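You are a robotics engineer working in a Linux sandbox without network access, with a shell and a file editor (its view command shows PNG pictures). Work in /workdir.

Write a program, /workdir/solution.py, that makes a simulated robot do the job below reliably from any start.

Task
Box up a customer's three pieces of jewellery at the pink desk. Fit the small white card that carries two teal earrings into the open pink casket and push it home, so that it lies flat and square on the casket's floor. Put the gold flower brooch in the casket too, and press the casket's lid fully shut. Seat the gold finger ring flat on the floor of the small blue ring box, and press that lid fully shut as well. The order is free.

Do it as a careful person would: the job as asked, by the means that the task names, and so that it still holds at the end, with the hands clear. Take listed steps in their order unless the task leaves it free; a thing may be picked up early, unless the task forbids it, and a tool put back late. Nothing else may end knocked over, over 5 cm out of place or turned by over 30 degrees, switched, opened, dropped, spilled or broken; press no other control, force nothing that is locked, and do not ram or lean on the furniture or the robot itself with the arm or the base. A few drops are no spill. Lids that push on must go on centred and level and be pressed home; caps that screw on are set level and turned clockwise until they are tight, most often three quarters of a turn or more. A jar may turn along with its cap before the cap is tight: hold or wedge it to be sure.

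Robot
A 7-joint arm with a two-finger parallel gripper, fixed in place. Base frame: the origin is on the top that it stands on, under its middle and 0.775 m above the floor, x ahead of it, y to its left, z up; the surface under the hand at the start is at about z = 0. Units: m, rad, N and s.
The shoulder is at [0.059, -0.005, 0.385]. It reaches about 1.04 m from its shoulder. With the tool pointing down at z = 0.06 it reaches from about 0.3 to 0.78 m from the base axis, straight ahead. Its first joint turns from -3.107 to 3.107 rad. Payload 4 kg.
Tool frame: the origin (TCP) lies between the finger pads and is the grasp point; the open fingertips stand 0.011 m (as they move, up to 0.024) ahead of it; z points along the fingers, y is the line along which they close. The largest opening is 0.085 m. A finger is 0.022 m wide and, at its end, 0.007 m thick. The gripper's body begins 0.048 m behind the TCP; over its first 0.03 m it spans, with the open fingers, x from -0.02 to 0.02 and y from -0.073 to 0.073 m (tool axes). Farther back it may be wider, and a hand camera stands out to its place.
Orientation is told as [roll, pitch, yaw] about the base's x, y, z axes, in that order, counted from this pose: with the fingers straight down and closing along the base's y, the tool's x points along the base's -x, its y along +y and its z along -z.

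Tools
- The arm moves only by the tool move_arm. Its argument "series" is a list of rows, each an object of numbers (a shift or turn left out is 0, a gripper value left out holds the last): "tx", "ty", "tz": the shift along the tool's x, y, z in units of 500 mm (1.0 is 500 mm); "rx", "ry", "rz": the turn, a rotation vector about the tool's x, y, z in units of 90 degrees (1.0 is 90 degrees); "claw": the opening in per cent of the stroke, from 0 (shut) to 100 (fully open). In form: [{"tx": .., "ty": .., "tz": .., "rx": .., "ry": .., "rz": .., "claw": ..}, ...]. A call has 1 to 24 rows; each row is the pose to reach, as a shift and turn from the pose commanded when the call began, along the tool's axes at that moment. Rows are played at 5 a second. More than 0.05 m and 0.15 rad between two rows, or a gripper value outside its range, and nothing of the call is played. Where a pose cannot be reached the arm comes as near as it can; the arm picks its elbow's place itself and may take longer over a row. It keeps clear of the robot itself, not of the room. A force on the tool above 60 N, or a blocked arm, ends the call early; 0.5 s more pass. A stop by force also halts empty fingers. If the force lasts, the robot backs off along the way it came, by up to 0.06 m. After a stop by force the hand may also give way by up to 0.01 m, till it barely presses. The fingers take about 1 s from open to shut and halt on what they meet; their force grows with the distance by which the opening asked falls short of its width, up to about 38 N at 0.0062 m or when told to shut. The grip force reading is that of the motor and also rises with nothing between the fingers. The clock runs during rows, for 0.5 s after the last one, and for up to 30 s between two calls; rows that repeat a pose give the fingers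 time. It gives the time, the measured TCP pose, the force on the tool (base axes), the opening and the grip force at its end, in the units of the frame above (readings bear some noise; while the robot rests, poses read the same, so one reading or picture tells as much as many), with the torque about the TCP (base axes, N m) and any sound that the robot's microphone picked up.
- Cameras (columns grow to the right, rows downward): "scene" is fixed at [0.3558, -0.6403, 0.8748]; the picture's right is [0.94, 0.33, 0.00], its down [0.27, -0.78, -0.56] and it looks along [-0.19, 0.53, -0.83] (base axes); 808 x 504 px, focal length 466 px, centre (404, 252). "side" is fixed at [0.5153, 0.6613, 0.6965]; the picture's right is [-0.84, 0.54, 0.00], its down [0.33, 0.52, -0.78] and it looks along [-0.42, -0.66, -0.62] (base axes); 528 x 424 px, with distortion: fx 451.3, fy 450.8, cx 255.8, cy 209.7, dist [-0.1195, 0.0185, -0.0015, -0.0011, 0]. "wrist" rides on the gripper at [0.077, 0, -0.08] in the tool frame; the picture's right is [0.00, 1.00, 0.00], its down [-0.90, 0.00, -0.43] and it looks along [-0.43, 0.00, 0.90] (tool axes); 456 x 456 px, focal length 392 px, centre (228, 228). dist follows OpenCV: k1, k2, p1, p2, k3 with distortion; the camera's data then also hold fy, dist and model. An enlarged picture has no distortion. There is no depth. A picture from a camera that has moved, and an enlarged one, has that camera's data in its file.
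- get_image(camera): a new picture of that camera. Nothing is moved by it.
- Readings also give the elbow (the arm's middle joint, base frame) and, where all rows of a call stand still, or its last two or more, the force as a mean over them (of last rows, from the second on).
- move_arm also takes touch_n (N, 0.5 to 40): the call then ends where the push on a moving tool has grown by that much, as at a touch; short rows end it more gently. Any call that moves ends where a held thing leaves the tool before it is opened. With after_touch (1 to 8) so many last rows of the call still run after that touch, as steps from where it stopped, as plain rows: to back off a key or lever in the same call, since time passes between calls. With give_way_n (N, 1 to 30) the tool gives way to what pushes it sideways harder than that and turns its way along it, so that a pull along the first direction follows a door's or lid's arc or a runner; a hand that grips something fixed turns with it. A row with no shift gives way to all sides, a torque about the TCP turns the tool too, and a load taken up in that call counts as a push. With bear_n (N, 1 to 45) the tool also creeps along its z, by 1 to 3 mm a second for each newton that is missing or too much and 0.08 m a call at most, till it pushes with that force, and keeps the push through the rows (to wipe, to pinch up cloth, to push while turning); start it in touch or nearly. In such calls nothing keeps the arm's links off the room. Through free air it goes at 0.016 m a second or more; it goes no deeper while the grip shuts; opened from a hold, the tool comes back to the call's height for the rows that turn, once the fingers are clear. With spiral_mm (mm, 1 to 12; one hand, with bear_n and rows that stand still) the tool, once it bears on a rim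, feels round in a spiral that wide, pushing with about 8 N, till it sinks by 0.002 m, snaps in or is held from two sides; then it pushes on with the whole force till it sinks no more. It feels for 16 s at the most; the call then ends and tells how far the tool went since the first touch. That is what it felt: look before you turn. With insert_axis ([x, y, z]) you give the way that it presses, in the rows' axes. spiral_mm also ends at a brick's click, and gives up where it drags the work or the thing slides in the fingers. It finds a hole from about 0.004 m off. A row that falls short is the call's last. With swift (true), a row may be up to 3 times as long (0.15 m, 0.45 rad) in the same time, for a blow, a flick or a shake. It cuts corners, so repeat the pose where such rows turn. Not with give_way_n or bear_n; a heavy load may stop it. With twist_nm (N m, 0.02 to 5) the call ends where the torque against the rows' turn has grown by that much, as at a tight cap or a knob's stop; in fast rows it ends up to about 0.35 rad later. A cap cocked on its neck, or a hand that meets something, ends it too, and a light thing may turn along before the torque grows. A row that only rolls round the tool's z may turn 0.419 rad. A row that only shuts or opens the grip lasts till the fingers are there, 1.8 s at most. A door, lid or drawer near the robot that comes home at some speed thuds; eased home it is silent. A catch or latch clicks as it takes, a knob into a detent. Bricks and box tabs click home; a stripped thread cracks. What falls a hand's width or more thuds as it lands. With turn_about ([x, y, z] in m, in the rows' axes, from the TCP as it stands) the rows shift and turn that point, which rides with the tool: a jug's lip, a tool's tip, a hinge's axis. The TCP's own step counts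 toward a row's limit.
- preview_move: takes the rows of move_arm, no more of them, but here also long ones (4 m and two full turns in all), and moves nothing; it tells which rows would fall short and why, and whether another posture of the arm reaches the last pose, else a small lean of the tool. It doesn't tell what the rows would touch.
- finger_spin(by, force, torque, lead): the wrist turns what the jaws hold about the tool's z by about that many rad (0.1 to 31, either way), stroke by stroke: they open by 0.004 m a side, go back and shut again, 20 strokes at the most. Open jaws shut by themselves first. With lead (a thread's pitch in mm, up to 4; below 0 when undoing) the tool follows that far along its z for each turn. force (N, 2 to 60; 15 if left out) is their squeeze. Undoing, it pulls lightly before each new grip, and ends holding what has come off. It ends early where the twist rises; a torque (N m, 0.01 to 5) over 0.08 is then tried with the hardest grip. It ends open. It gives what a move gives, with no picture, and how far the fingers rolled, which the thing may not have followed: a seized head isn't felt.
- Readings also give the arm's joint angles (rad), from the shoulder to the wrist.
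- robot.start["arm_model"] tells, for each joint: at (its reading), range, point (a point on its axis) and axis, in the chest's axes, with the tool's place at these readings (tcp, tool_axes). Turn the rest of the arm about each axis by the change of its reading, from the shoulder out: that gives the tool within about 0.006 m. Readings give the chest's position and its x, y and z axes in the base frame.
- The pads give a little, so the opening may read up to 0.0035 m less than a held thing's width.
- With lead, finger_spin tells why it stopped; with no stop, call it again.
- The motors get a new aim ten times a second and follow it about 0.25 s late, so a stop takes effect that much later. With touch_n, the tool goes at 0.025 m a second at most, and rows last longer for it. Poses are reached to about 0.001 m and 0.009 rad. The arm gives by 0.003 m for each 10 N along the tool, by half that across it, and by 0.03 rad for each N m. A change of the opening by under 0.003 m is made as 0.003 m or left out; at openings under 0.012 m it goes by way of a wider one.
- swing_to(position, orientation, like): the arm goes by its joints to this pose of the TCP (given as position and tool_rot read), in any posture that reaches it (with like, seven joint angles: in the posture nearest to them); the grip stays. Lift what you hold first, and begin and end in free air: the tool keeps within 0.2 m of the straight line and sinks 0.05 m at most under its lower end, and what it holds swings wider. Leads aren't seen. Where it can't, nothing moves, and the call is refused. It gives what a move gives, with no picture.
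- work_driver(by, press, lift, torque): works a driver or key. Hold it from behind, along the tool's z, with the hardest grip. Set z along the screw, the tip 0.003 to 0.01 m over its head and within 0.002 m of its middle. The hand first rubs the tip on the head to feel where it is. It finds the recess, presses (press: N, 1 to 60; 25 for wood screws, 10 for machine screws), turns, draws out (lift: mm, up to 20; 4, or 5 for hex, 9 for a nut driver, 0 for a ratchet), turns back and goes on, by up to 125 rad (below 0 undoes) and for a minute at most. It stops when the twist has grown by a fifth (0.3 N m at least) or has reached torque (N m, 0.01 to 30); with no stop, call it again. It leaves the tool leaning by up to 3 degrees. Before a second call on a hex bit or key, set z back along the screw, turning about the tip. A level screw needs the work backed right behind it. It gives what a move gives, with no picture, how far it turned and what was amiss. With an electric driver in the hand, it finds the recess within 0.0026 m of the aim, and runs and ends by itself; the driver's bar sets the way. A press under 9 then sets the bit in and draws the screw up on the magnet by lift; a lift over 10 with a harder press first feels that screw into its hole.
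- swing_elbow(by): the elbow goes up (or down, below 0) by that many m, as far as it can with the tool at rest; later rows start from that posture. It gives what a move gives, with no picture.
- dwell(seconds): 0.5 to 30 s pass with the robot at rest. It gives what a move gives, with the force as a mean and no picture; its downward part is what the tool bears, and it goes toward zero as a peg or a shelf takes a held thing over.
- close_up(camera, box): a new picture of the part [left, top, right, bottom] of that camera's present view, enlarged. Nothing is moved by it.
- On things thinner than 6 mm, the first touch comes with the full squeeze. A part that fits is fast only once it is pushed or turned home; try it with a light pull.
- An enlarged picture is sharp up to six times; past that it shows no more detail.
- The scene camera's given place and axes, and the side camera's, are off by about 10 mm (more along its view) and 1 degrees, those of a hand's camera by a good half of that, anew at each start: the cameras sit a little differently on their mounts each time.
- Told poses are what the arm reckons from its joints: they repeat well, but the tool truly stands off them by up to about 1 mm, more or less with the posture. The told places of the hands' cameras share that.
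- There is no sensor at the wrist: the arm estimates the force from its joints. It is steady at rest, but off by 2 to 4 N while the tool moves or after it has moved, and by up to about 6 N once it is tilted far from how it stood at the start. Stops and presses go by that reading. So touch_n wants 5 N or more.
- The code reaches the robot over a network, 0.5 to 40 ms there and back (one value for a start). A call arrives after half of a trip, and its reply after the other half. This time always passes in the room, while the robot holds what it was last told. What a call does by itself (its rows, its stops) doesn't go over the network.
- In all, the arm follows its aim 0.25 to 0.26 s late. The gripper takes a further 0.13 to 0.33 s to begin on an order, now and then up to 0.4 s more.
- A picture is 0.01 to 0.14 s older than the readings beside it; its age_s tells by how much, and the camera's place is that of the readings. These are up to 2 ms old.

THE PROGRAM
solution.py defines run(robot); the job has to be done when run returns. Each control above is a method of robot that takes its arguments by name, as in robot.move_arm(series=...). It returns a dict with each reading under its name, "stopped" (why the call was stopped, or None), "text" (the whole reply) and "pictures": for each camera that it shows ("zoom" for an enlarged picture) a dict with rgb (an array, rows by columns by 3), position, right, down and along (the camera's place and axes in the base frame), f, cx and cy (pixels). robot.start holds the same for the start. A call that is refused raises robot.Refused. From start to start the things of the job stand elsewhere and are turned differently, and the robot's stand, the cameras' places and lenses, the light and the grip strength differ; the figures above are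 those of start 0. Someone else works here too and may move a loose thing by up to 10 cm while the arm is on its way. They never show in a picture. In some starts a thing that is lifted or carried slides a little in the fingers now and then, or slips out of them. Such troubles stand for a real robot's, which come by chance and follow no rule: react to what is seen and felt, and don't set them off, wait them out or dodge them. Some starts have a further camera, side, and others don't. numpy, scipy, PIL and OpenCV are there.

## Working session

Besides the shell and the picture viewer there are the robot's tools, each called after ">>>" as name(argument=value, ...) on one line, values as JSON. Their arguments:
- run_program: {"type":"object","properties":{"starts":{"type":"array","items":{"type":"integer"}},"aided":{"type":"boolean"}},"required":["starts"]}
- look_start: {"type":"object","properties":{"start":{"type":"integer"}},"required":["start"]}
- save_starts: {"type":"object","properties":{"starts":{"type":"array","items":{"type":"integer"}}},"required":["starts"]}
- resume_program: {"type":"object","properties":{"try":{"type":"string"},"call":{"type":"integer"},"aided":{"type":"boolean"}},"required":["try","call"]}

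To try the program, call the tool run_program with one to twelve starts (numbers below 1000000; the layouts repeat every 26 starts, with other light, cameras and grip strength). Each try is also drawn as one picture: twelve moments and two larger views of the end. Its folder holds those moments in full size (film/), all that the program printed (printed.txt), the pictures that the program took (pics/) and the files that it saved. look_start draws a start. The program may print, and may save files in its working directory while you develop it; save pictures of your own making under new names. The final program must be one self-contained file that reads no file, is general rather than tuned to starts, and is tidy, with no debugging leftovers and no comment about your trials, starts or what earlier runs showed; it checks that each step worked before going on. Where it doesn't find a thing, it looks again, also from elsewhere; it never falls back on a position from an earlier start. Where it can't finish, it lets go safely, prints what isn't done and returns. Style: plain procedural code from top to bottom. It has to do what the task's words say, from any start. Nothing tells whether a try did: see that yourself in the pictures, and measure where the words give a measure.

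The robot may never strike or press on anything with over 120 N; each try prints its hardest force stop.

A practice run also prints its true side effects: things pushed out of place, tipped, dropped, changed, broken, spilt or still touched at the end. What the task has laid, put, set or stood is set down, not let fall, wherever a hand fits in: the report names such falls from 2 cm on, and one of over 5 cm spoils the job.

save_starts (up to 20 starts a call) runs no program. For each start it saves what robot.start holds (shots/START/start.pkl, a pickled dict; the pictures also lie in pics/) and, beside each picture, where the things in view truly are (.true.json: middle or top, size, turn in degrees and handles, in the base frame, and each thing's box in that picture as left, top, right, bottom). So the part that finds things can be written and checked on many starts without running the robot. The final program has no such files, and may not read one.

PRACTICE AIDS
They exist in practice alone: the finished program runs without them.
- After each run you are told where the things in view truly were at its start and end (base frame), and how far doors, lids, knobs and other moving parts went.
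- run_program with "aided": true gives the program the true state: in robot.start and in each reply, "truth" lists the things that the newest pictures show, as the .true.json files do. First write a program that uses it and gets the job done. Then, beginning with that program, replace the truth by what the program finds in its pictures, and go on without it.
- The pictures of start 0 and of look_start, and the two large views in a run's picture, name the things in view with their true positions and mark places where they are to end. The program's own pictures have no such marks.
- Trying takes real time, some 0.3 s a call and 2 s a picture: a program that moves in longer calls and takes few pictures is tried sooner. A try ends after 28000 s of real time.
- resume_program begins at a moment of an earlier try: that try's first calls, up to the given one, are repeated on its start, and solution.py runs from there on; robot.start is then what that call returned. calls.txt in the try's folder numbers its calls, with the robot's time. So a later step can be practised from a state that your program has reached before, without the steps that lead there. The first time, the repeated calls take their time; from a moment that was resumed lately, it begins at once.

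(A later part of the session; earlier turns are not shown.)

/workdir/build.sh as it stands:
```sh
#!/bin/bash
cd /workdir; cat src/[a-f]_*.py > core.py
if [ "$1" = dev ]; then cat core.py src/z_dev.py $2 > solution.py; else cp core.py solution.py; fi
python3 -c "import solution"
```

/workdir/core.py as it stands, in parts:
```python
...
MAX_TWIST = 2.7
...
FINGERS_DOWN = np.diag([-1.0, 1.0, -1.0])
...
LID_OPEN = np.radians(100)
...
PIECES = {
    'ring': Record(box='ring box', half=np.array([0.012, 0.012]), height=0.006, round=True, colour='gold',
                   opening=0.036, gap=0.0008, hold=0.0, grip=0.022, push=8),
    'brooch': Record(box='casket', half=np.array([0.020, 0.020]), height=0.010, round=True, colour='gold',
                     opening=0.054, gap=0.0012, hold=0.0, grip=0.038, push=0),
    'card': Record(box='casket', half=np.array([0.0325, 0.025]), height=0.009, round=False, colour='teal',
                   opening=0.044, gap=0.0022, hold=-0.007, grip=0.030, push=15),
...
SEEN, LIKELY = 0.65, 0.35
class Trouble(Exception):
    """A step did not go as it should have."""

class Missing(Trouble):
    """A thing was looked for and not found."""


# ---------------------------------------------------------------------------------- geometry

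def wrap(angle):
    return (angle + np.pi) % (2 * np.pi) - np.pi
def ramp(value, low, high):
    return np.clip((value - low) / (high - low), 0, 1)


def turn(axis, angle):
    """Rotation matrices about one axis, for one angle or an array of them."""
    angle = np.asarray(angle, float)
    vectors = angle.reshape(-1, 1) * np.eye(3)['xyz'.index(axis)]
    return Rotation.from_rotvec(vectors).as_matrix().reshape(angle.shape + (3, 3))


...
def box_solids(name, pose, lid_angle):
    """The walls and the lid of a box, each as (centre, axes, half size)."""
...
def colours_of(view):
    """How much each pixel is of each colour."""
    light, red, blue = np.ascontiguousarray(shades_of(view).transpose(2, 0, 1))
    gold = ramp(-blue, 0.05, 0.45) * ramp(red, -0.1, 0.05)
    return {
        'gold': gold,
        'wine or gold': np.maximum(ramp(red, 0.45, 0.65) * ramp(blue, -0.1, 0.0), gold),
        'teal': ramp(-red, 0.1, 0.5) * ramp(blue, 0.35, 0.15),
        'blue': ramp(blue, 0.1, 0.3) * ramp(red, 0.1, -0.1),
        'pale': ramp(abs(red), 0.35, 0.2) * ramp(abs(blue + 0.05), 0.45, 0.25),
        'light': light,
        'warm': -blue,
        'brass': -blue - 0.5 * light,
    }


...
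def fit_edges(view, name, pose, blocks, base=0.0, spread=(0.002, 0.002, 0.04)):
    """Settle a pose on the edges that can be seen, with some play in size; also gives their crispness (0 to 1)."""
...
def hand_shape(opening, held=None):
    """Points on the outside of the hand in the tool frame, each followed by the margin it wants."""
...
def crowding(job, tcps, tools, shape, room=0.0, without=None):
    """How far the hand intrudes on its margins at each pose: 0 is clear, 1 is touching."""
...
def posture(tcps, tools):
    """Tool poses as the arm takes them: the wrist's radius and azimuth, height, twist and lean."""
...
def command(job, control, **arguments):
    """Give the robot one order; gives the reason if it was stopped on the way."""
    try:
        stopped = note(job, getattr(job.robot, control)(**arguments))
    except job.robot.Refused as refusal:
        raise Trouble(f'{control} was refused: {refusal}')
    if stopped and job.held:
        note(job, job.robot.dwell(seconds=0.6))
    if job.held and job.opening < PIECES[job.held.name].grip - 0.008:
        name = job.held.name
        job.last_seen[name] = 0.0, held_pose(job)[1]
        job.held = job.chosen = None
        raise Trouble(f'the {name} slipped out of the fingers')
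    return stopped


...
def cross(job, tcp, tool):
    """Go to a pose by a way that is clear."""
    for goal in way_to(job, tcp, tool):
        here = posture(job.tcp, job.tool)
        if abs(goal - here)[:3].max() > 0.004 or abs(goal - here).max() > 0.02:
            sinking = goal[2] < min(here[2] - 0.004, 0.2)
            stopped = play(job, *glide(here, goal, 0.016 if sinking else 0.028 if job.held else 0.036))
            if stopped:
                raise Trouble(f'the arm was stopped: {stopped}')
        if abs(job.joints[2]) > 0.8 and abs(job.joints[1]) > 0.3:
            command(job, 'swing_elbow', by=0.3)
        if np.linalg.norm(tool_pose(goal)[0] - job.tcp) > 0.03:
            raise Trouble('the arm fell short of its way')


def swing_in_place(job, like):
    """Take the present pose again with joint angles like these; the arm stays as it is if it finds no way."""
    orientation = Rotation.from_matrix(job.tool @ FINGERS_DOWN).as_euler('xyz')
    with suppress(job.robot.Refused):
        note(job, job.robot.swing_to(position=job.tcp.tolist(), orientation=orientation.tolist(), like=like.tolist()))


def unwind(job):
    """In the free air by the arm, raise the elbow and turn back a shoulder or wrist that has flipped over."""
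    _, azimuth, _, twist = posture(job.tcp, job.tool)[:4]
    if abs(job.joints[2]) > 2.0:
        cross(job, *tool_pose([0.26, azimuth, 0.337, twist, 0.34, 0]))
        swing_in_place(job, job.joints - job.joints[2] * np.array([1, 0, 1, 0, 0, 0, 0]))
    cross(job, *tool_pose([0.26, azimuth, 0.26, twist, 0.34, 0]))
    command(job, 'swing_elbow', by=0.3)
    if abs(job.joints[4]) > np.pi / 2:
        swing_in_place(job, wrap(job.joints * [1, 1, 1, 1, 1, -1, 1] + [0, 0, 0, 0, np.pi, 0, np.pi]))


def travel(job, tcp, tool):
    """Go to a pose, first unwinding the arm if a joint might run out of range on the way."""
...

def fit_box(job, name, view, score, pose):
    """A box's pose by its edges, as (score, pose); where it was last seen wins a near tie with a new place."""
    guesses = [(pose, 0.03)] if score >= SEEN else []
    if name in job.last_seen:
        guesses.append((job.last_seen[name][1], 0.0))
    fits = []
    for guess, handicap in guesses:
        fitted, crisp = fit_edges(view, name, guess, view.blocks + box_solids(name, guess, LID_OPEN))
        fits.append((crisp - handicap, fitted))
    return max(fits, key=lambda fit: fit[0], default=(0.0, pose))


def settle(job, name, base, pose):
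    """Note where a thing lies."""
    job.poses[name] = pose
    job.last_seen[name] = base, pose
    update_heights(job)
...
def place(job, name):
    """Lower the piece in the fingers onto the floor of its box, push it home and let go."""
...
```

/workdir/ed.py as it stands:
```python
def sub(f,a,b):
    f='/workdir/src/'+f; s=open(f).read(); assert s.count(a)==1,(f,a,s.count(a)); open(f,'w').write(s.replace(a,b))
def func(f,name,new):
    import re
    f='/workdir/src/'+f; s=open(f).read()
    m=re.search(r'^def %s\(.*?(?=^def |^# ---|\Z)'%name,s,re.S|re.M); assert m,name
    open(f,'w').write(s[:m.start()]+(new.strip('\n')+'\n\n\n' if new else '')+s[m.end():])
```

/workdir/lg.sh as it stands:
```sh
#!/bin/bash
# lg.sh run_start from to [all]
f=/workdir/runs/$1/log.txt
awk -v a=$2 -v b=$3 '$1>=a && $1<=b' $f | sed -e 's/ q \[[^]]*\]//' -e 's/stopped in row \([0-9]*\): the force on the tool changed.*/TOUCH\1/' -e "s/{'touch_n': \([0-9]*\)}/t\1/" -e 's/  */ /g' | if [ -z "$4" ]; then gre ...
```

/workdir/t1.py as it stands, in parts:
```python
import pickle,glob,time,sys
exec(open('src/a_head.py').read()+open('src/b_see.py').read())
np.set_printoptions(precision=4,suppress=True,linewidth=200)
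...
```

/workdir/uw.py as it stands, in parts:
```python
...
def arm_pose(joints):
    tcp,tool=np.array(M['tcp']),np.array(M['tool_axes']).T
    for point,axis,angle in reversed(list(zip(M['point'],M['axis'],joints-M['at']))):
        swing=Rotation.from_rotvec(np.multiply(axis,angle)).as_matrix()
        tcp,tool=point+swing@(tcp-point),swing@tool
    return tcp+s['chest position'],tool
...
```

View /workdir/v/a.png

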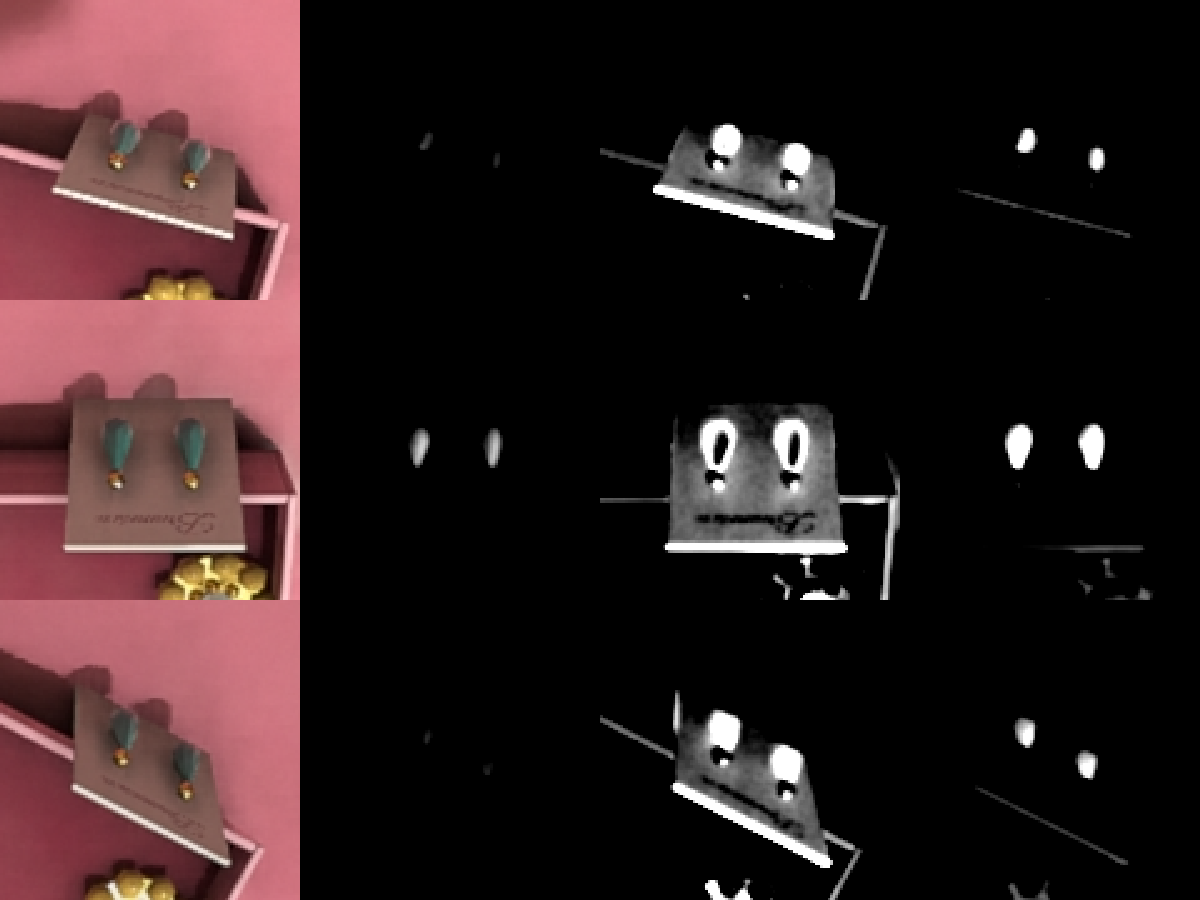

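```bash
cd /workdir && cat runs/041_start0/printed.txt runs/041_start18/printed.txt; grep -n 'HARNESS' runs/041_start0/log.txt; ./lg.sh 041_start0 150 260 a | grep -v 'preview\|swin' | cut -c1-170 | head -120
```

```text
[81] pack: the ring slipped out of the fingers
[147] pack: the brooch slipped out of the fingers
[199] pack: the brooch would not slide aside
[249] pack: the card slipped out of the fingers
[285] pack: the fingers met something over the card
[321] pack: the fingers met something over the card
[383] pack: the card did not reach the floor of the casket
[392] pack: the card slipped out of the fingers
[465] All three pieces are packed and both lids are shut.
[73] pack: the ring slipped out of the fingers
[93] pack: the fingers closed to 9 mm, which is not the ring
[193] pack: the brooch slipped out of the fingers
[283] pack: the brooch would not slide aside
[311] pack: the card slipped out of the fingers
[418] pack: the card was not found
[525] pack: the card was not found
[626] pack: the card was not found
[628] Not done: the card is not packed; the casket is not shut.
83: 78 112.7 HARNESS drop ring -0.8221836963543163 (np.float64(0.058602122108381345), array([ 0.3906, -0.1953, -0.7867]))
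173:144 212.9 HARNESS drop brooch -0.8870488874279356 (np.float64(0.13379791827453807), array([ 0.2942, -0.0767, -1.8852]))
312:246 311.7 HARNESS drop card 0.4183868771529058 (np.float64(0.0600219496676424), array([ 0.2697, -0.1574, -5.6842]))
151 218.6 scan brooch score 0.06 [ 0.311 -0.0831 0. ] err [ 14. 36.9 -65. ] z0.029
151 218.6 scan brooch score 0.05 [ 0.3118 -0.0859 0. ] err [ 14.8 34.1 -65. ] z0.029
151 218.6 choose 0.15 own 0.12 crowd [0.] head 255 pitch 5 roll -0 r 0.262 az -19 tw -86
152 219.9 move 3 [ 0.3014 -0.1101 0.2629] w 0.0 F [-0.1 -0.1 0.1] 
153 220.7 move 1 [ 0.3021 -0.1087 0.2627] w 0.0 F [ 0.4 -0.3 1.1] 
154 221.4 move 1 [ 0.3011 -0.1095 0.2627] w 0.0 F [-0.1 -1. 0.5] 
156 221.4 scan brooch score 0.79 [ 0.2987 -0.1193 0. ] err [ 1.7 0.7 -65. ] z0.029
156 221.4 >> lies_well brooch
157 221.4 scan brooch score 0.81 [ 0.2987 -0.1193 0. ] err [ 1.7 0.7 -65. ] z0.029
158 221.4 edges casket crisp 0.83 moved [ 0.5 -0.2 0. ] err [ 1.8 -0.5 -0.3] z0.024
158 221.4 >> nudge_brooch
158 221.4 >> shove casket
158 221.4 choose 8.42 own 0.02 crowd [0. 1.4 0.08 0. ] head 225 pitch 5 roll -0 r 0.250 az -18 tw -117
160 223.3 move 5 [ 0.3299 -0.1351 0.2198] w 0.0 F [-0.5 -0.7 2.3] 
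161 225.2 move 7 [ 0.3245 -0.1406 0.1164] w 0.0 F [ 1.4 -0.4 1. ] 
162 225.2 scan brooch score 0.14 [ 0.2987 -0.1185 0. ] err [ 1.7 1.5 -65. ] z0.029
163 225.2 >> find brooch
163 225.2 choose 0.00 own 0.00 crowd [0.] head 255 pitch 15 roll -0 r 0.273 az 2 tw -107
164 226.5 move 3 [ 0.3303 -0.1345 0.2199] w 0.0 F [-0.3 0. -0.6] 
165 228.0 move 5 [ 0.3137 -0.0677 0.2575] w 0.0 F [-1. -1. -0.1] 
167 228.0 scan brooch score 1.10 [ 0.2983 -0.1201 0. ] err [ 1.3 -0.1 -65. ] z0.029
168 228.0 edges casket crisp 0.88 moved [-0.1 0.1 -0.1] err [ 1.8 -0.4 -0.5] z0.024
168 228.0 choose 6.57 own 0.02 crowd [0. 1.09 0.08 0. ] head 225 pitch 5 roll -0 r 0.250 az -18 tw -117
170 229.8 move 5 [ 0.3286 -0.1361 0.2204] w 0.0 F [0.3 0.9 0.5] 
171 231.8 move 7 [ 0.3227 -0.1417 0.115 ] w 0.0 F [ 0.4 -0.5 1.5] 
172 231.8 scan brooch score 0.14 [ 0.2991 -0.1185 0. ] err [ 2.1 1.5 -65. ] z0.029
173 231.8 edges casket crisp 0.82 moved [-0.4 -0.3 0.5] err [ 1.4 -0.7 0. ] z0.024
174 232.6 move 1 [ 0.324 -0.1425 0.1166] w 0.0 F [ 0.2 -0.6 0.3] 
175 236.3 move 17 t7 [ 0.3243 -0.1425 0.0642] w 0.0 F [-1.4 -0.9 2.8] TOUCH16
176 237.8 move 6 t7 [ 0.3243 -0.1425 0.0641] w 0.0 F [-0.9 -1.1 3.3] TOUCH5
177 239.7 move 7 [ 0.324 -0.1421 0.1292] w 0.0 F [-0.5 -0.6 -1. ] 
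177 239.7 >> lies_well brooch
178 239.7 scan brooch score 0.10 [ 0.2694 -0.06 0. ] err [ 1.4 24. -66. ] z0.029
179 239.7 edges casket crisp 0.76 moved [-0.2 1.1 -0.4] err [ 1.2 0.4 -0.4] z0.024
179 239.7 >> shove casket
179 239.7 choose 3.11 own 0.02 crowd [0. 0.51 0.09 0. ] head 225 pitch 5 roll -0 r 0.249 az -18 tw -117
181 240.6 move 1 [ 0.3232 -0.1422 0.1154] w 0.0 F [0.7 0. 0.9] 
182 240.6 scan brooch score 0.11 [ 0.2734 -0.0596 0. ] err [ 5.4 24.4 -66. ] z0.029
183 240.6 edges casket crisp 0.80 moved [-0.1 -0.1 0.2] err [ 1.2 0.3 -0.3] z0.024
184 241.4 move 1 [ 0.3232 -0.1421 0.1167] w 0.0 F [ 0.3 -0.5 0.7] 
185 245.1 move 17 t7 [ 0.3242 -0.1424 0.0644] w 0.0 F [0. 0.3 2.1] TOUCH15
186 246.6 move 6 t7 [ 0.3241 -0.1423 0.0643] w 0.0 F [-0.4 0.6 1.9] TOUCH5
187 248.5 move 7 [ 0.3236 -0.1424 0.1293] w 0.0 F [-0.3 -0.7 -1.6] 
187 248.5 >> lies_well brooch
188 248.5 scan brooch score 0.10 [ 0.2698 -0.0604 0. ] err [ 1.8 23.6 -66. ] z0.029
189 248.5 edges casket crisp 0.77 moved [-0. 0. -0.1] err [ 1.2 0.3 -0.4] z0.024
189 248.5 >> shove casket
189 248.5 choose 3.19 own 0.02 crowd [0. 0.53 0.09 0. ] head 225 pitch 5 roll -0 r 0.249 az -18 tw -117
191 249.4 move 1 [ 0.3231 -0.1421 0.1155] w 0.0 F [1.1 0. 1.3] 
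192 249.4 scan brooch score 0.11 [ 0.2698 -0.06 0. ] err [ 1.8 24. -66. ] z0.029
193 249.4 edges casket crisp 0.80 moved [-0. -0.2 0.3] err [ 1.1 0.1 -0.1] z0.024
194 250.2 move 1 [ 0.3242 -0.1424 0.1167] w 0.0 F [-0.4 0.1 0. ] 
195 253.8 move 17 t7 [ 0.3226 -0.1425 0.0646] w 0.0 F [ 0.1 -1.2 2.2] TOUCH15
196 255.2 move 6 t7 [ 0.3227 -0.1421 0.0646] w 0.0 F [-0.2 -0.6 1.5] TOUCH5
197 257.2 move 7 [ 0.3226 -0.1417 0.1299] w 0.0 F [ 1.3 -0.5 0.3] 
197 257.2 >> lies_well brooch
198 257.2 scan brooch score 0.11 [ 0.2738 -0.059 0. ] err [ 5.8 25. -66. ] z0.029
199 257.2 edges casket crisp 0.73 moved [ 0.2 -0.1 -0.3] err [ 1.3 -0. -0.4] z0.024
199 257.2 PRINT pack: the brooch would not slide aside
199 257.2 >> back_off
199 257.2 >> find casket
199 257.2 choose 0.00 own 0.00 crowd [0.] head 255 pitch 15 roll -0 r 0.261 az 7 tw -112
200 258.4 move 3 [ 0.3278 -0.136 0.2199] w 0.0 F [ 0. -0.8 -1.3] 
201 260.1 move 5 [ 0.298 -0.047 0.2328] w 0.0 F [-0.5 -2.2 0.3] 
202 260.8 move 1 [ 0.2985 -0.0472 0.2326] w 0.0 F [-0.3 -2.1 0.3] 
204 260.8 scan casket score 1.48 [ 0.2843 -0.099 0.7854] err [ 1.3 -0. 0. ] z0.024
204 260.8 edges casket crisp 0.86 moved [ 0.1 -0.1 -0.4] err [ 1.4 -0.1 -0.4] z0.024
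204 260.8 edges casket crisp 0.86 moved [ 0.1 -0.1 0.1] err [ 1.4 -0.1 -0.4] z0.024
204 260.8 >> lies_well brooch
205 260.8 scan brooch score 1.10 [ 0.2694 -0.0846 0. ] err [ 1.4 -0.6 -66. ] z0.029
206 260.8 edges casket crisp 0.85 moved [-0. -0. 0.] err [ 1.4 -0.1 -0.3] z0.024
206 260.8 >> nudge_brooch
206 260.8 >> shove casket
206 260.8 choose 0.51 own 0.41 crowd [0. 0. 0. 0.] head -46 pitch -5 roll 10 r 0.257 az -38 tw -8
208 264.1 move 11 [ 0.2883 -0.1347 0.2198] w 0.0 F [0.4 0.6 0.7] 
209 266.2 move 7 [ 0.2946 -0.1166 0.1168] w 0.0 F [-0.4 -0.3 0.5] 
210 266.2 scan brooch score 0.37 [ 0.271 -0.0854 0. ] err [ 3. -1.4 -66. ] z0.029
211 266.2 >> find brooch
211 266.2 choose 0.10 own 0.00 crowd [0.] head 255 pitch 15 roll -0 r 0.248 az 10 tw -115
212 267.5 move 3 [ 0.2875 -0.1355 0.2205] w 0.0 F [ 0.5 -0.5 -1.7] 
213 270.3 move 11 [ 0.2837 -0.033 0.257 ] w 0.0 F [-0.2 -1.3 0.6] 
215 270.3 scan brooch score 1.10 [ 0.2698 -0.0846 0. ] err [ 1.8 -0.6 -66. ] z0.029
216 270.3 edges casket crisp 0.86 moved [ 0.7 -1.6 0.1] err [ 2.1 -1.7 -0.2] z0.024
216 270.3 choose 0.53 own 0.23 crowd [0. 0. 0. 0.] head 226 pitch -15 roll -5 r 0.252 az -44 tw -90
218 272.6 move 7 [ 0.2779 -0.1399 0.2194] w 0.0 F [0.8 1.3 1.5] 
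219 274.5 move 7 [ 0.2896 -0.1141 0.118 ] w 0.0 F [0.5 0.1 1.3] 
220 274.5 scan brooch score 0.99 [ 0.2698 -0.0822 0. ] err [ 1.8 1.8 -66. ] z0.029
221 274.5 edges casket crisp 0.71 moved [-1. 1.1 -0. ] err [ 1.2 -0.7 -0.3] z0.024
222 275.4 move 1 [ 0.2903 -0.1125 0.1177] w 0.0 F [ 0.6 -0.4 0.6] 
223 279.3 move 17 t7 [ 0.2905 -0.111 0.0522] w 0.0 F [0.8 0.9 2.6] 
224 281.3 move 6 t8 [ 0.2781 -0.0992 0.0527] w 0.0 F [1.3 0.1 0.6] 
225 282.0 move 1 [ 0.2804 -0.1022 0.0526] w 0.0 F [0. 0.4 0.1] 
226 283.9 move 7 [ 0.28 -0.1018 0.1179] w 0.0 F [ 1.1 -0.1 -0.4] 
226 283.9 >> lies_well brooch
227 283.9 scan brooch score 0.95 [ 0.2636 -0.0759 0. ] err [ 2.6 2.1 -67. ] z0.029
228 283.9 edges casket crisp 0.71 moved [-0.5 -0.1 -0.1] err [ 0.7 -0.7 -0.3] z0.024
228 283.9 >> make_room card
228 283.9 tightness 0.00
228 283.9 >> pick card
228 283.9 choose 0.28 own 0.22 crowd [0. 0.] head -85 pitch 0 roll -0 r 0.407 az -68 tw -16
230 285.4 move 3 [ 0.268 -0.1271 0.22 ] w 0.0 F [ 0. 0. -1.] 
231 288.3 move 8 [ 0.2109 -0.3785 0.2203] w 0.0 F [-0.1 -0.7 0.7] 
232 289.8 move 1 [ 0.2093 -0.3784 0.2195] w 0.0 F [ 0.3 -0.4 -0.3] 
233 292.1 move 9 [ 0.2094 -0.3781 0.0909] w 0.0 F [1.6 0.2 1.2] 
234 293.6 move 1 [ 0.209 -0.3781 0.0914] w 0.0444 F [ 1. -0.3 0.7] 
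235 293.6 scan card score 1.09 [ 0.209 -0.3711 1.6581] err [ 2. -1.1 0. ] z0.005
235 293.6 edges card crisp 0.77 moved [-0.8 1.3 -0.2] err [ 1.3 0.2 -0.2] z0.005
236 294.5 move 1 [ 0.2097 -0.3769 0.0905] w 0.0444 F [-0.4 -0.5 0.9] 
237 297.4 move 12 t8 [ 0.208 -0.3764 0.0306] w 0.0444 F [0.4 0.7 1.1] 
238 300.4 move 12 t6 [ 0.2094 -0.3769 0.0235] w 0.0448 F [ 0.5 -0.1 1.6] TOUCH12
239 301.1 move 1 [ 0.208 -0.3769 0.0256] w 0.0444 F [ 0.9 -0.4 0. ] 
240 302.4 move 1 [ 0.2077 -0.3771 0.0263] w 0.03 F [ 0.7 -1.2 1.1] 
241 303.7 move 4 [ 0.2083 -0.3767 0.0565] w 0.03 F [ 0.6 -0.1 -2. ] 
241 303.7 >> place card
241 303.7 choose 0.08 own 0.00 crowd [0. 0. 0.] head 225 pitch 0 roll -0 r 0.260 az -27 tw -108
242 303.7 way [ 0.208 -0.377 0.087] [ 0.255 -0.299 0.087] [ 0.234 -0.193 0.087] [ 0.292 -0.118 0.087] [ 0.292 -0.118 0.08 ]
243 305.3 move 2 [ 0.2082 -0.3773 0.0867] w 0.03 F [ 0.2 0.1 -1. ] 
244 306.7 move 4 [ 0.2553 -0.2988 0.0858] w 0.03 F [-0.4 -1.1 0.2] 
245 310.4 move 16 [ 0.2345 -0.193 0.0861] w 0.03 F [ 0.5 -1.5 0.9] 
246 311.7 move 2 [ 0.2636 -0.1615 0.0863] w 0.03 F [ 0.2 -0.5 -1. ] 
```

```bash
cd /workdir && for f in runs/0[1-3]*/log.txt runs/040*/log.txt; do grep -B2 'PRINT.*slipped' $f | grep -v '^--' | sed -e 's/  */ /g' -e 's/ F \[[^]]*\]//' -e 's/ q \[[^]]*\]//' | cut -c1-130; done | grep -v HARN | head -90
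```

```text
 74 95.3 move 15 {'touch_n': 7} [ 0.1504 -0.4191 0.0802] w 0.0 stopped in row 7: the held thing left the tool; the commanded pose 
 75 96.4 dwel 0 {'seconds': 0.6} [ 0.1502 -0.4189 0.0803] w 0.0 
 75 96.4 PRINT pack: the ring slipped out of the fingers
198 308.2 move 24 [ 0.0438 -0.261 0.1057] w 0.0 stopped in row 22: the held thing left the tool; the commanded pose is 
199 309.3 dwel 0 {'seconds': 0.6} [ 0.0437 -0.2609 0.1056] w 0.0 
199 309.3 PRINT pack: the card slipped out of the fingers
 59 79.8 move 7 [ 0.3389 -0.3269 0.0474] w 0.0 stopped in row 3: the held thing left the tool; the commanded pose is 
 60 81.0 dwel 0 {'seconds': 0.6} [ 0.3387 -0.327 0.0475] w 0.0 
 60 81.0 PRINT pack: the ring slipped out of the fingers
101 136.0 move 14 [ 0.3797 -0.1746 0.1879] w 0.0 stopped in row 9: the held thing left the tool; the commanded pose is 
102 137.1 dwel 0 {'seconds': 0.6} [ 0.3796 -0.1744 0.1878] w 0.0 
102 137.1 PRINT pack: the ring slipped out of the fingers
132 174.6 move 16 {'touch_n': 7} [ 0.4011 -0.1917 0.0546] w 0.0 stopped in row 14: the held thing left the tool; the commanded pos
133 175.7 dwel 0 {'seconds': 0.6} [ 0.4011 -0.1917 0.0546] w 0.0 
133 175.7 PRINT pack: the ring slipped out of the fingers
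 69 97.9 move 7 [ 0.3631 -0.0809 0.2936] w 0.0 stopped in row 6: the held thing left the tool; the commanded pose is 
 70 99.0 dwel 0 {'seconds': 0.6} [ 0.3632 -0.0809 0.2935] w 0.0 
 70 99.0 PRINT pack: the ring slipped out of the fingers
 68 90.3 move 15 {'touch_n': 7} [ 0.3986 -0.187 0.0914] w 0.0 stopped in row 4: the held thing left the tool; the commanded pose i
 69 91.4 dwel 0 {'seconds': 0.6} [ 0.3985 -0.187 0.0914] w 0.0 
 69 91.4 PRINT pack: the ring slipped out of the fingers
163 249.6 move 6 [ 0.0759 -0.3091 0.1054] w 0.0 stopped in row 4: the held thing left the tool; the commanded pose is 
164 250.7 dwel 0 {'seconds': 0.6} [ 0.0758 -0.3091 0.1053] w 0.0 
164 250.7 PRINT pack: the card slipped out of the fingers
 88 111.3 move 7 [ 0.3547 -0.153 0.2683] w 0.0 stopped in row 7: the held thing left the tool; the commanded pose is 
 89 112.4 dwel 0 {'seconds': 0.6} [ 0.3546 -0.1531 0.2681] w 0.0 
 89 112.4 PRINT pack: the ring slipped out of the fingers
167 215.0 move 9 [ 0.3991 -0.1689 0.1032] w 0.0 stopped in row 6: the held thing left the tool; the commanded pose is 
168 216.1 dwel 0 {'seconds': 0.6} [ 0.3992 -0.1688 0.1032] w 0.0 
168 216.1 PRINT pack: the ring slipped out of the fingers
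406 563.9 move 16 [ 0.3131 -0.1092 0.1338] w 0.0 stopped in row 16: the held thing left the tool; the commanded pose is 
407 565.0 dwel 0 {'seconds': 0.6} [ 0.3131 -0.1094 0.1337] w 0.0 
407 565.0 PRINT pack: the card slipped out of the fingers
132 204.9 move 17 [0.2794 0.1993 0.2238] w 0.0 stopped in row 4: the held thing left the tool; the commanded pose is 
133 206.0 dwel 0 {'seconds': 0.6} [0.2794 0.199 0.2238] w 0.0 
133 206.0 PRINT pack: the brooch slipped out of the fingers
126 197.2 move 7 [0.2545 0.3119 0.0893] w 0.0024 stopped in row 7: the held thing left the tool; the commanded pose is 
127 198.3 dwel 0 {'seconds': 0.6} [0.2546 0.3122 0.089 ] w 0.0 
127 198.3 PRINT pack: the brooch slipped out of the fingers
180 278.9 move 12 [ 0.2977 -0.1917 0.1083] w 0.0 stopped in row 9: the held thing left the tool; the commanded pose is 
181 280.0 dwel 0 {'seconds': 0.6} [ 0.2978 -0.1916 0.1083] w 0.0 
181 280.0 PRINT pack: the card slipped out of the fingers
 62 88.3 move 15 [ 0.3087 -0.2074 0.0972] w 0.0 stopped in row 8: the held thing left the tool; the commanded pose is 
 63 89.4 dwel 0 {'seconds': 0.6} [ 0.3087 -0.2074 0.0971] w 0.0 
 63 89.4 PRINT pack: the ring slipped out of the fingers
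 65 86.6 move 7 [ 0.0211 -0.3182 0.078 ] w 0.0 stopped in row 6: the held thing left the tool; the commanded pose is 
 66 87.7 dwel 0 {'seconds': 0.6} [ 0.0211 -0.3183 0.0779] w 0.0 
 66 87.7 PRINT pack: the ring slipped out of the fingers
 53 67.8 move 15 {'touch_n': 7} [0.1937 0.405 0.09 ] w 0.0 stopped in row 4: the held thing left the tool; the commanded pose is 
 54 69.0 dwel 0 {'seconds': 0.6} [0.1937 0.4049 0.0899] w 0.0 
 54 69.0 PRINT pack: the ring slipped out of the fingers
 88 133.4 move 15 [ 0.3918 -0.1806 0.1794] w 0.0 stopped in row 15: the held thing left the tool; the commanded pose is 
 89 134.5 dwel 0 {'seconds': 0.6} [ 0.3918 -0.1807 0.1792] w 0.0 
 89 134.5 PRINT pack: the ring slipped out of the fingers
 89 112.7 move 15 {'touch_n': 7} [ 0.1567 -0.4168 0.0471] w 0.0 stopped in row 15: the held thing left the tool; the commanded pos
 90 113.8 dwel 0 {'seconds': 0.6} [ 0.1567 -0.4163 0.047 ] w 0.0 
 90 113.8 PRINT pack: the ring slipped out of the fingers
1217 1237.6 move 3 [ 0.2181 -0.1546 0.0951] w 0.0 stopped in row 1: the held thing left the tool; the commanded pose is 
1218 1238.7 dwel 0 {'seconds': 0.6} [ 0.2181 -0.1546 0.0951] w 0.0 
1218 1238.7 PRINT pack: the brooch slipped out of the fingers
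 99 136.4 move 13 [ 0.3964 -0.1896 0.103 ] w 0.0 stopped in row 13: the held thing left the tool; the commanded pose is 
100 137.5 dwel 0 {'seconds': 0.6} [ 0.3964 -0.1897 0.103 ] w 0.0 
100 137.5 PRINT pack: the ring slipped out of the fingers
127 188.6 move 24 [0.3623 0.089 0.2836] w 0.0141 stopped in row 12: the held thing left the tool; the commanded pose is 
128 189.8 dwel 0 {'seconds': 0.6} [0.3624 0.0891 0.2835] w 0.0 
128 189.8 PRINT pack: the brooch slipped out of the fingers
 46 58.8 move 7 [0.148 0.2164 0.0459] w 0.0 stopped in row 3: the held thing left the tool; the commanded pose is 
 47 59.9 dwel 0 {'seconds': 0.6} [0.148 0.2164 0.0459] w 0.0 
 47 59.9 PRINT pack: the ring slipped out of the fingers
 70 105.4 move 20 [0.2089 0.3875 0.1276] w 0.0 stopped in row 10: the held thing left the tool; the commanded pose is 
 71 106.5 dwel 0 {'seconds': 0.6} [0.2089 0.3876 0.1276] w 0.0 
 71 106.5 PRINT pack: the ring slipped out of the fingers
1059 1098.3 move 14 [0.1519 0.3007 0.1117] w 0.0 stopped in row 12: the held thing left the tool; the commanded pose is 
1060 1099.4 dwel 0 {'seconds': 0.6} [0.1519 0.3006 0.1117] w 0.0 
1060 1099.4 PRINT pack: the card slipped out of the fingers
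 74 107.6 move 14 [ 0.3688 -0.1621 0.1786] w 0.0 stopped in row 14: the held thing left the tool; the commanded pose is 
 75 108.7 dwel 0 {'seconds': 0.6} [ 0.3693 -0.1622 0.1786] w 0.0 
 75 108.7 PRINT pack: the ring slipped out of the fingers
195 279.7 move 17 [ 0.2283 -0.1812 0.0808] w 0.0301 
196 281.0 move 4 [ 0.2914 -0.1163 0.0813] w 0.0 
196 281.0 PRINT pack: the card slipped out of the fingers
156 235.8 move 17 [0.2129 0.2962 0.0804] w 0.0 stopped in row 17: the held thing left the tool; the commanded pose is 
157 237.0 dwel 0 {'seconds': 0.6} [0.213 0.2961 0.0803] w 0.0 
157 237.0 PRINT pack: the card slipped out of the fingers
422 791.7 move 12 {'touch_n': 6} [ 0.2972 -0.1052 0.0571] w 0.0 stopped in row 2: the held thing left the tool; the commanded pose
423 792.9 dwel 0 {'seconds': 0.6} [ 0.2971 -0.1051 0.0572] w 0.0 
423 792.9 PRINT pack: the card slipped out of the fingers
169 244.6 move 23 [ 0.3331 -0.4297 0.3564] w 0.0 stopped in row 6: the held thing left the tool; the commanded pose is 
170 245.7 dwel 0 {'seconds': 0.6} [ 0.3331 -0.4297 0.3564] w 0.0 
170 245.7 PRINT pack: the card slipped out of the fingers
```

```bash
cd /workdir && cat ed.py && cat > p1.py <<'EOF'
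from ed import *
sub('d_move.py', "if job.held and job.opening < PIECES[job.held.name].grip - 0.008:", "if job.held and job.opening < 0.003:")
sub('a_head.py', '''class Missing(Trouble):
    """A thing was looked for and not found."""
''', '''class Missing(Trouble):
    """A thing was looked for and not found."""


class FellShort(Trouble):
    """The arm did not get to where it was sent."""
''')
sub('d_move.py', "raise Trouble('the arm fell short of its way')", "raise FellShort('the arm fell short of its way')")
func('d_move.py', 'swing_in_place', '''def arm_pose(job, joints):
    """The TCP and the tool's axes at these joint angles."""
    arm = job.robot.start['arm_model']
    tcp, tool = np.array(arm['tcp']), np.transpose(arm['tool_axes'])
    for point, axis, angle in reversed(list(zip(arm['point'], arm['axis'], joints - arm['at']))):
        swing = Rotation.from_rotvec(np.multiply(axis, angle)).as_matrix()
        tcp, tool = point + swing @ (tcp - point), swing @ tool
    return tcp + job.robot.start['chest position'], tool
''')
func('d_move.py', 'unwind', '''def unwind(job):
    """In the free air by the arm, bring the joints to a plain posture: elbow up, nothing flipped over."""
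    _, azimuth, _, twist = posture(job.tcp, job.tool)[:4]
    plain = np.array([azimuth, 0.15, 0, 2.2, 0, 0.6, np.clip(twist, -MAX_TWIST, MAX_TWIST)])
    with suppress(FellShort):
        cross(job, *arm_pose(job, plain))
    for joints in np.linspace(job.joints, plain, int(abs(plain - job.joints).max()) + 2)[1:]:
        tcp, tool = arm_pose(job, joints)
        if crowding(job, tcp, tool, hand_shape(job.opening, job.held)) > 1:
            raise Trouble('there is no room to unwind the arm')
        orientation = Rotation.from_matrix(tool @ FINGERS_DOWN).as_euler('xyz')
        command(job, 'swing_to', position=tcp.tolist(), orientation=orientation.tolist(), like=joints.tolist())
''')
func('e_find.py', 'fit_box', '''def fit_box(job, name, view, score, pose):
    """A box's pose by its edges, as (score, pose); where it was last seen wins a near tie with a new place."""
    last = job.last_seen.get(name)
    # The edges fit just as well back to front, and the card may lie across them.
    back_to_front = last and np.cos(pose[2] - last[1][2]) < -0.9
    blocks = list(view.blocks)
    if 'card' in job.poses:
        base, card = job.last_seen['card']
        blocks.append((np.r_[card[:2], base + 0.01], turn('z', card[2]), np.r_[PIECES['card'].half + 0.005, 0.01]))
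    guesses = [(pose, 0.13 if back_to_front else 0.03)] if score >= SEEN else []
    fits = []
    for guess, handicap in guesses + ([(last[1], 0.0)] if last else []):
        fitted, crisp = fit_edges(view, name, guess, blocks + box_solids(name, guess, LID_OPEN))
        fits.append((crisp - handicap, fitted))
    return max(fits, key=lambda fit: fit[0], default=(0.0, pose))
''')
sub('b_see.py', """        'blue': ramp(blue""", """        'dull teal': ramp(-red, -0.05, 0.1) * ramp(blue, 0.35, 0.15),
        'blue': ramp(blue""")
sub('a_head.py', "round=False, colour='teal',", "round=False, colour='dull teal',")
EOF
python3 p1.py && grep -n "\.colour" src/*.py; ./build.sh dev && python3 cc.py 041_start1 card 222 228 1; awk 'length>120' core.py
```

```text
def sub(f,a,b):
    f='/workdir/src/'+f; s=open(f).read(); assert s.count(a)==1,(f,a,s.count(a)); open(f,'w').write(s.replace(a,b))
def func(f,name,new):
    import re
    f='/workdir/src/'+f; s=open(f).read()
    m=re.search(r'^def %s\(.*?(?=^def |^# ---|\Z)'%name,s,re.S|re.M); assert m,name
    open(f,'w').write(s[:m.start()]+(new.strip('\n')+'\n\n\n' if new else '')+s[m.end():])
src/e_find.py:185:    masks = [cv2.dilate(colours_of(view)[PIECES[name].colour], None) > 0.5 for view in views]
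222 [ 0.089 -0.258  0.327] [([0.082, -0.255, 0.032], 68), ([0.253, -0.297, 0.02], None), ([0.28, -0.345, 0.021], 0)]
226 [-0.017 -0.26   0.308] [([0.082, -0.255, 0.032], 68), ([0.253, -0.297, 0.02], None), ([0.28, -0.345, 0.021], 0)]
228 [ 0.074 -0.34   0.316] [([0.082, -0.255, 0.032], 68), ([0.253, -0.297, 0.02], None), ([0.28, -0.345, 0.021], 0)]
0.14367127418518066 218 218 [ 0.0809 -0.2541  0.0254] [0.002 0.011] [-1.   -0.01] z range [0.012 0.026 0.038]
```

View /workdir/v/cc1.png

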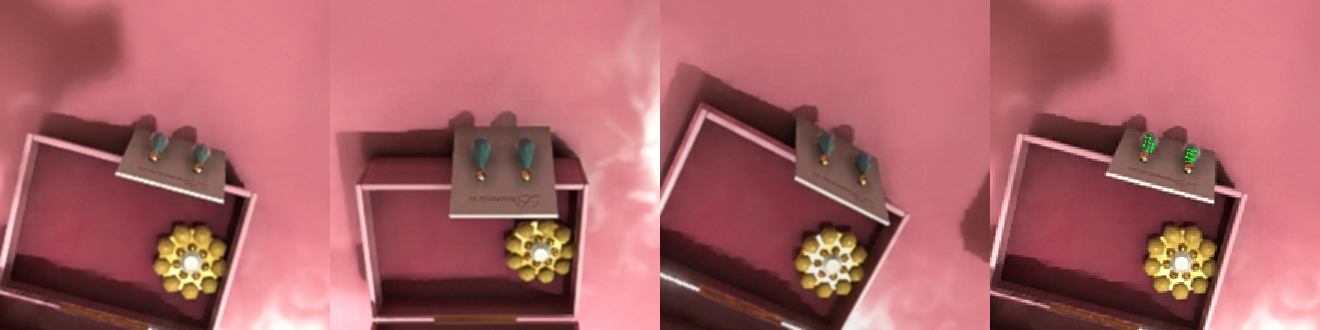

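```bash
cd /workdir && ./build.sh dev h4.py
```

```text
(no output)
```

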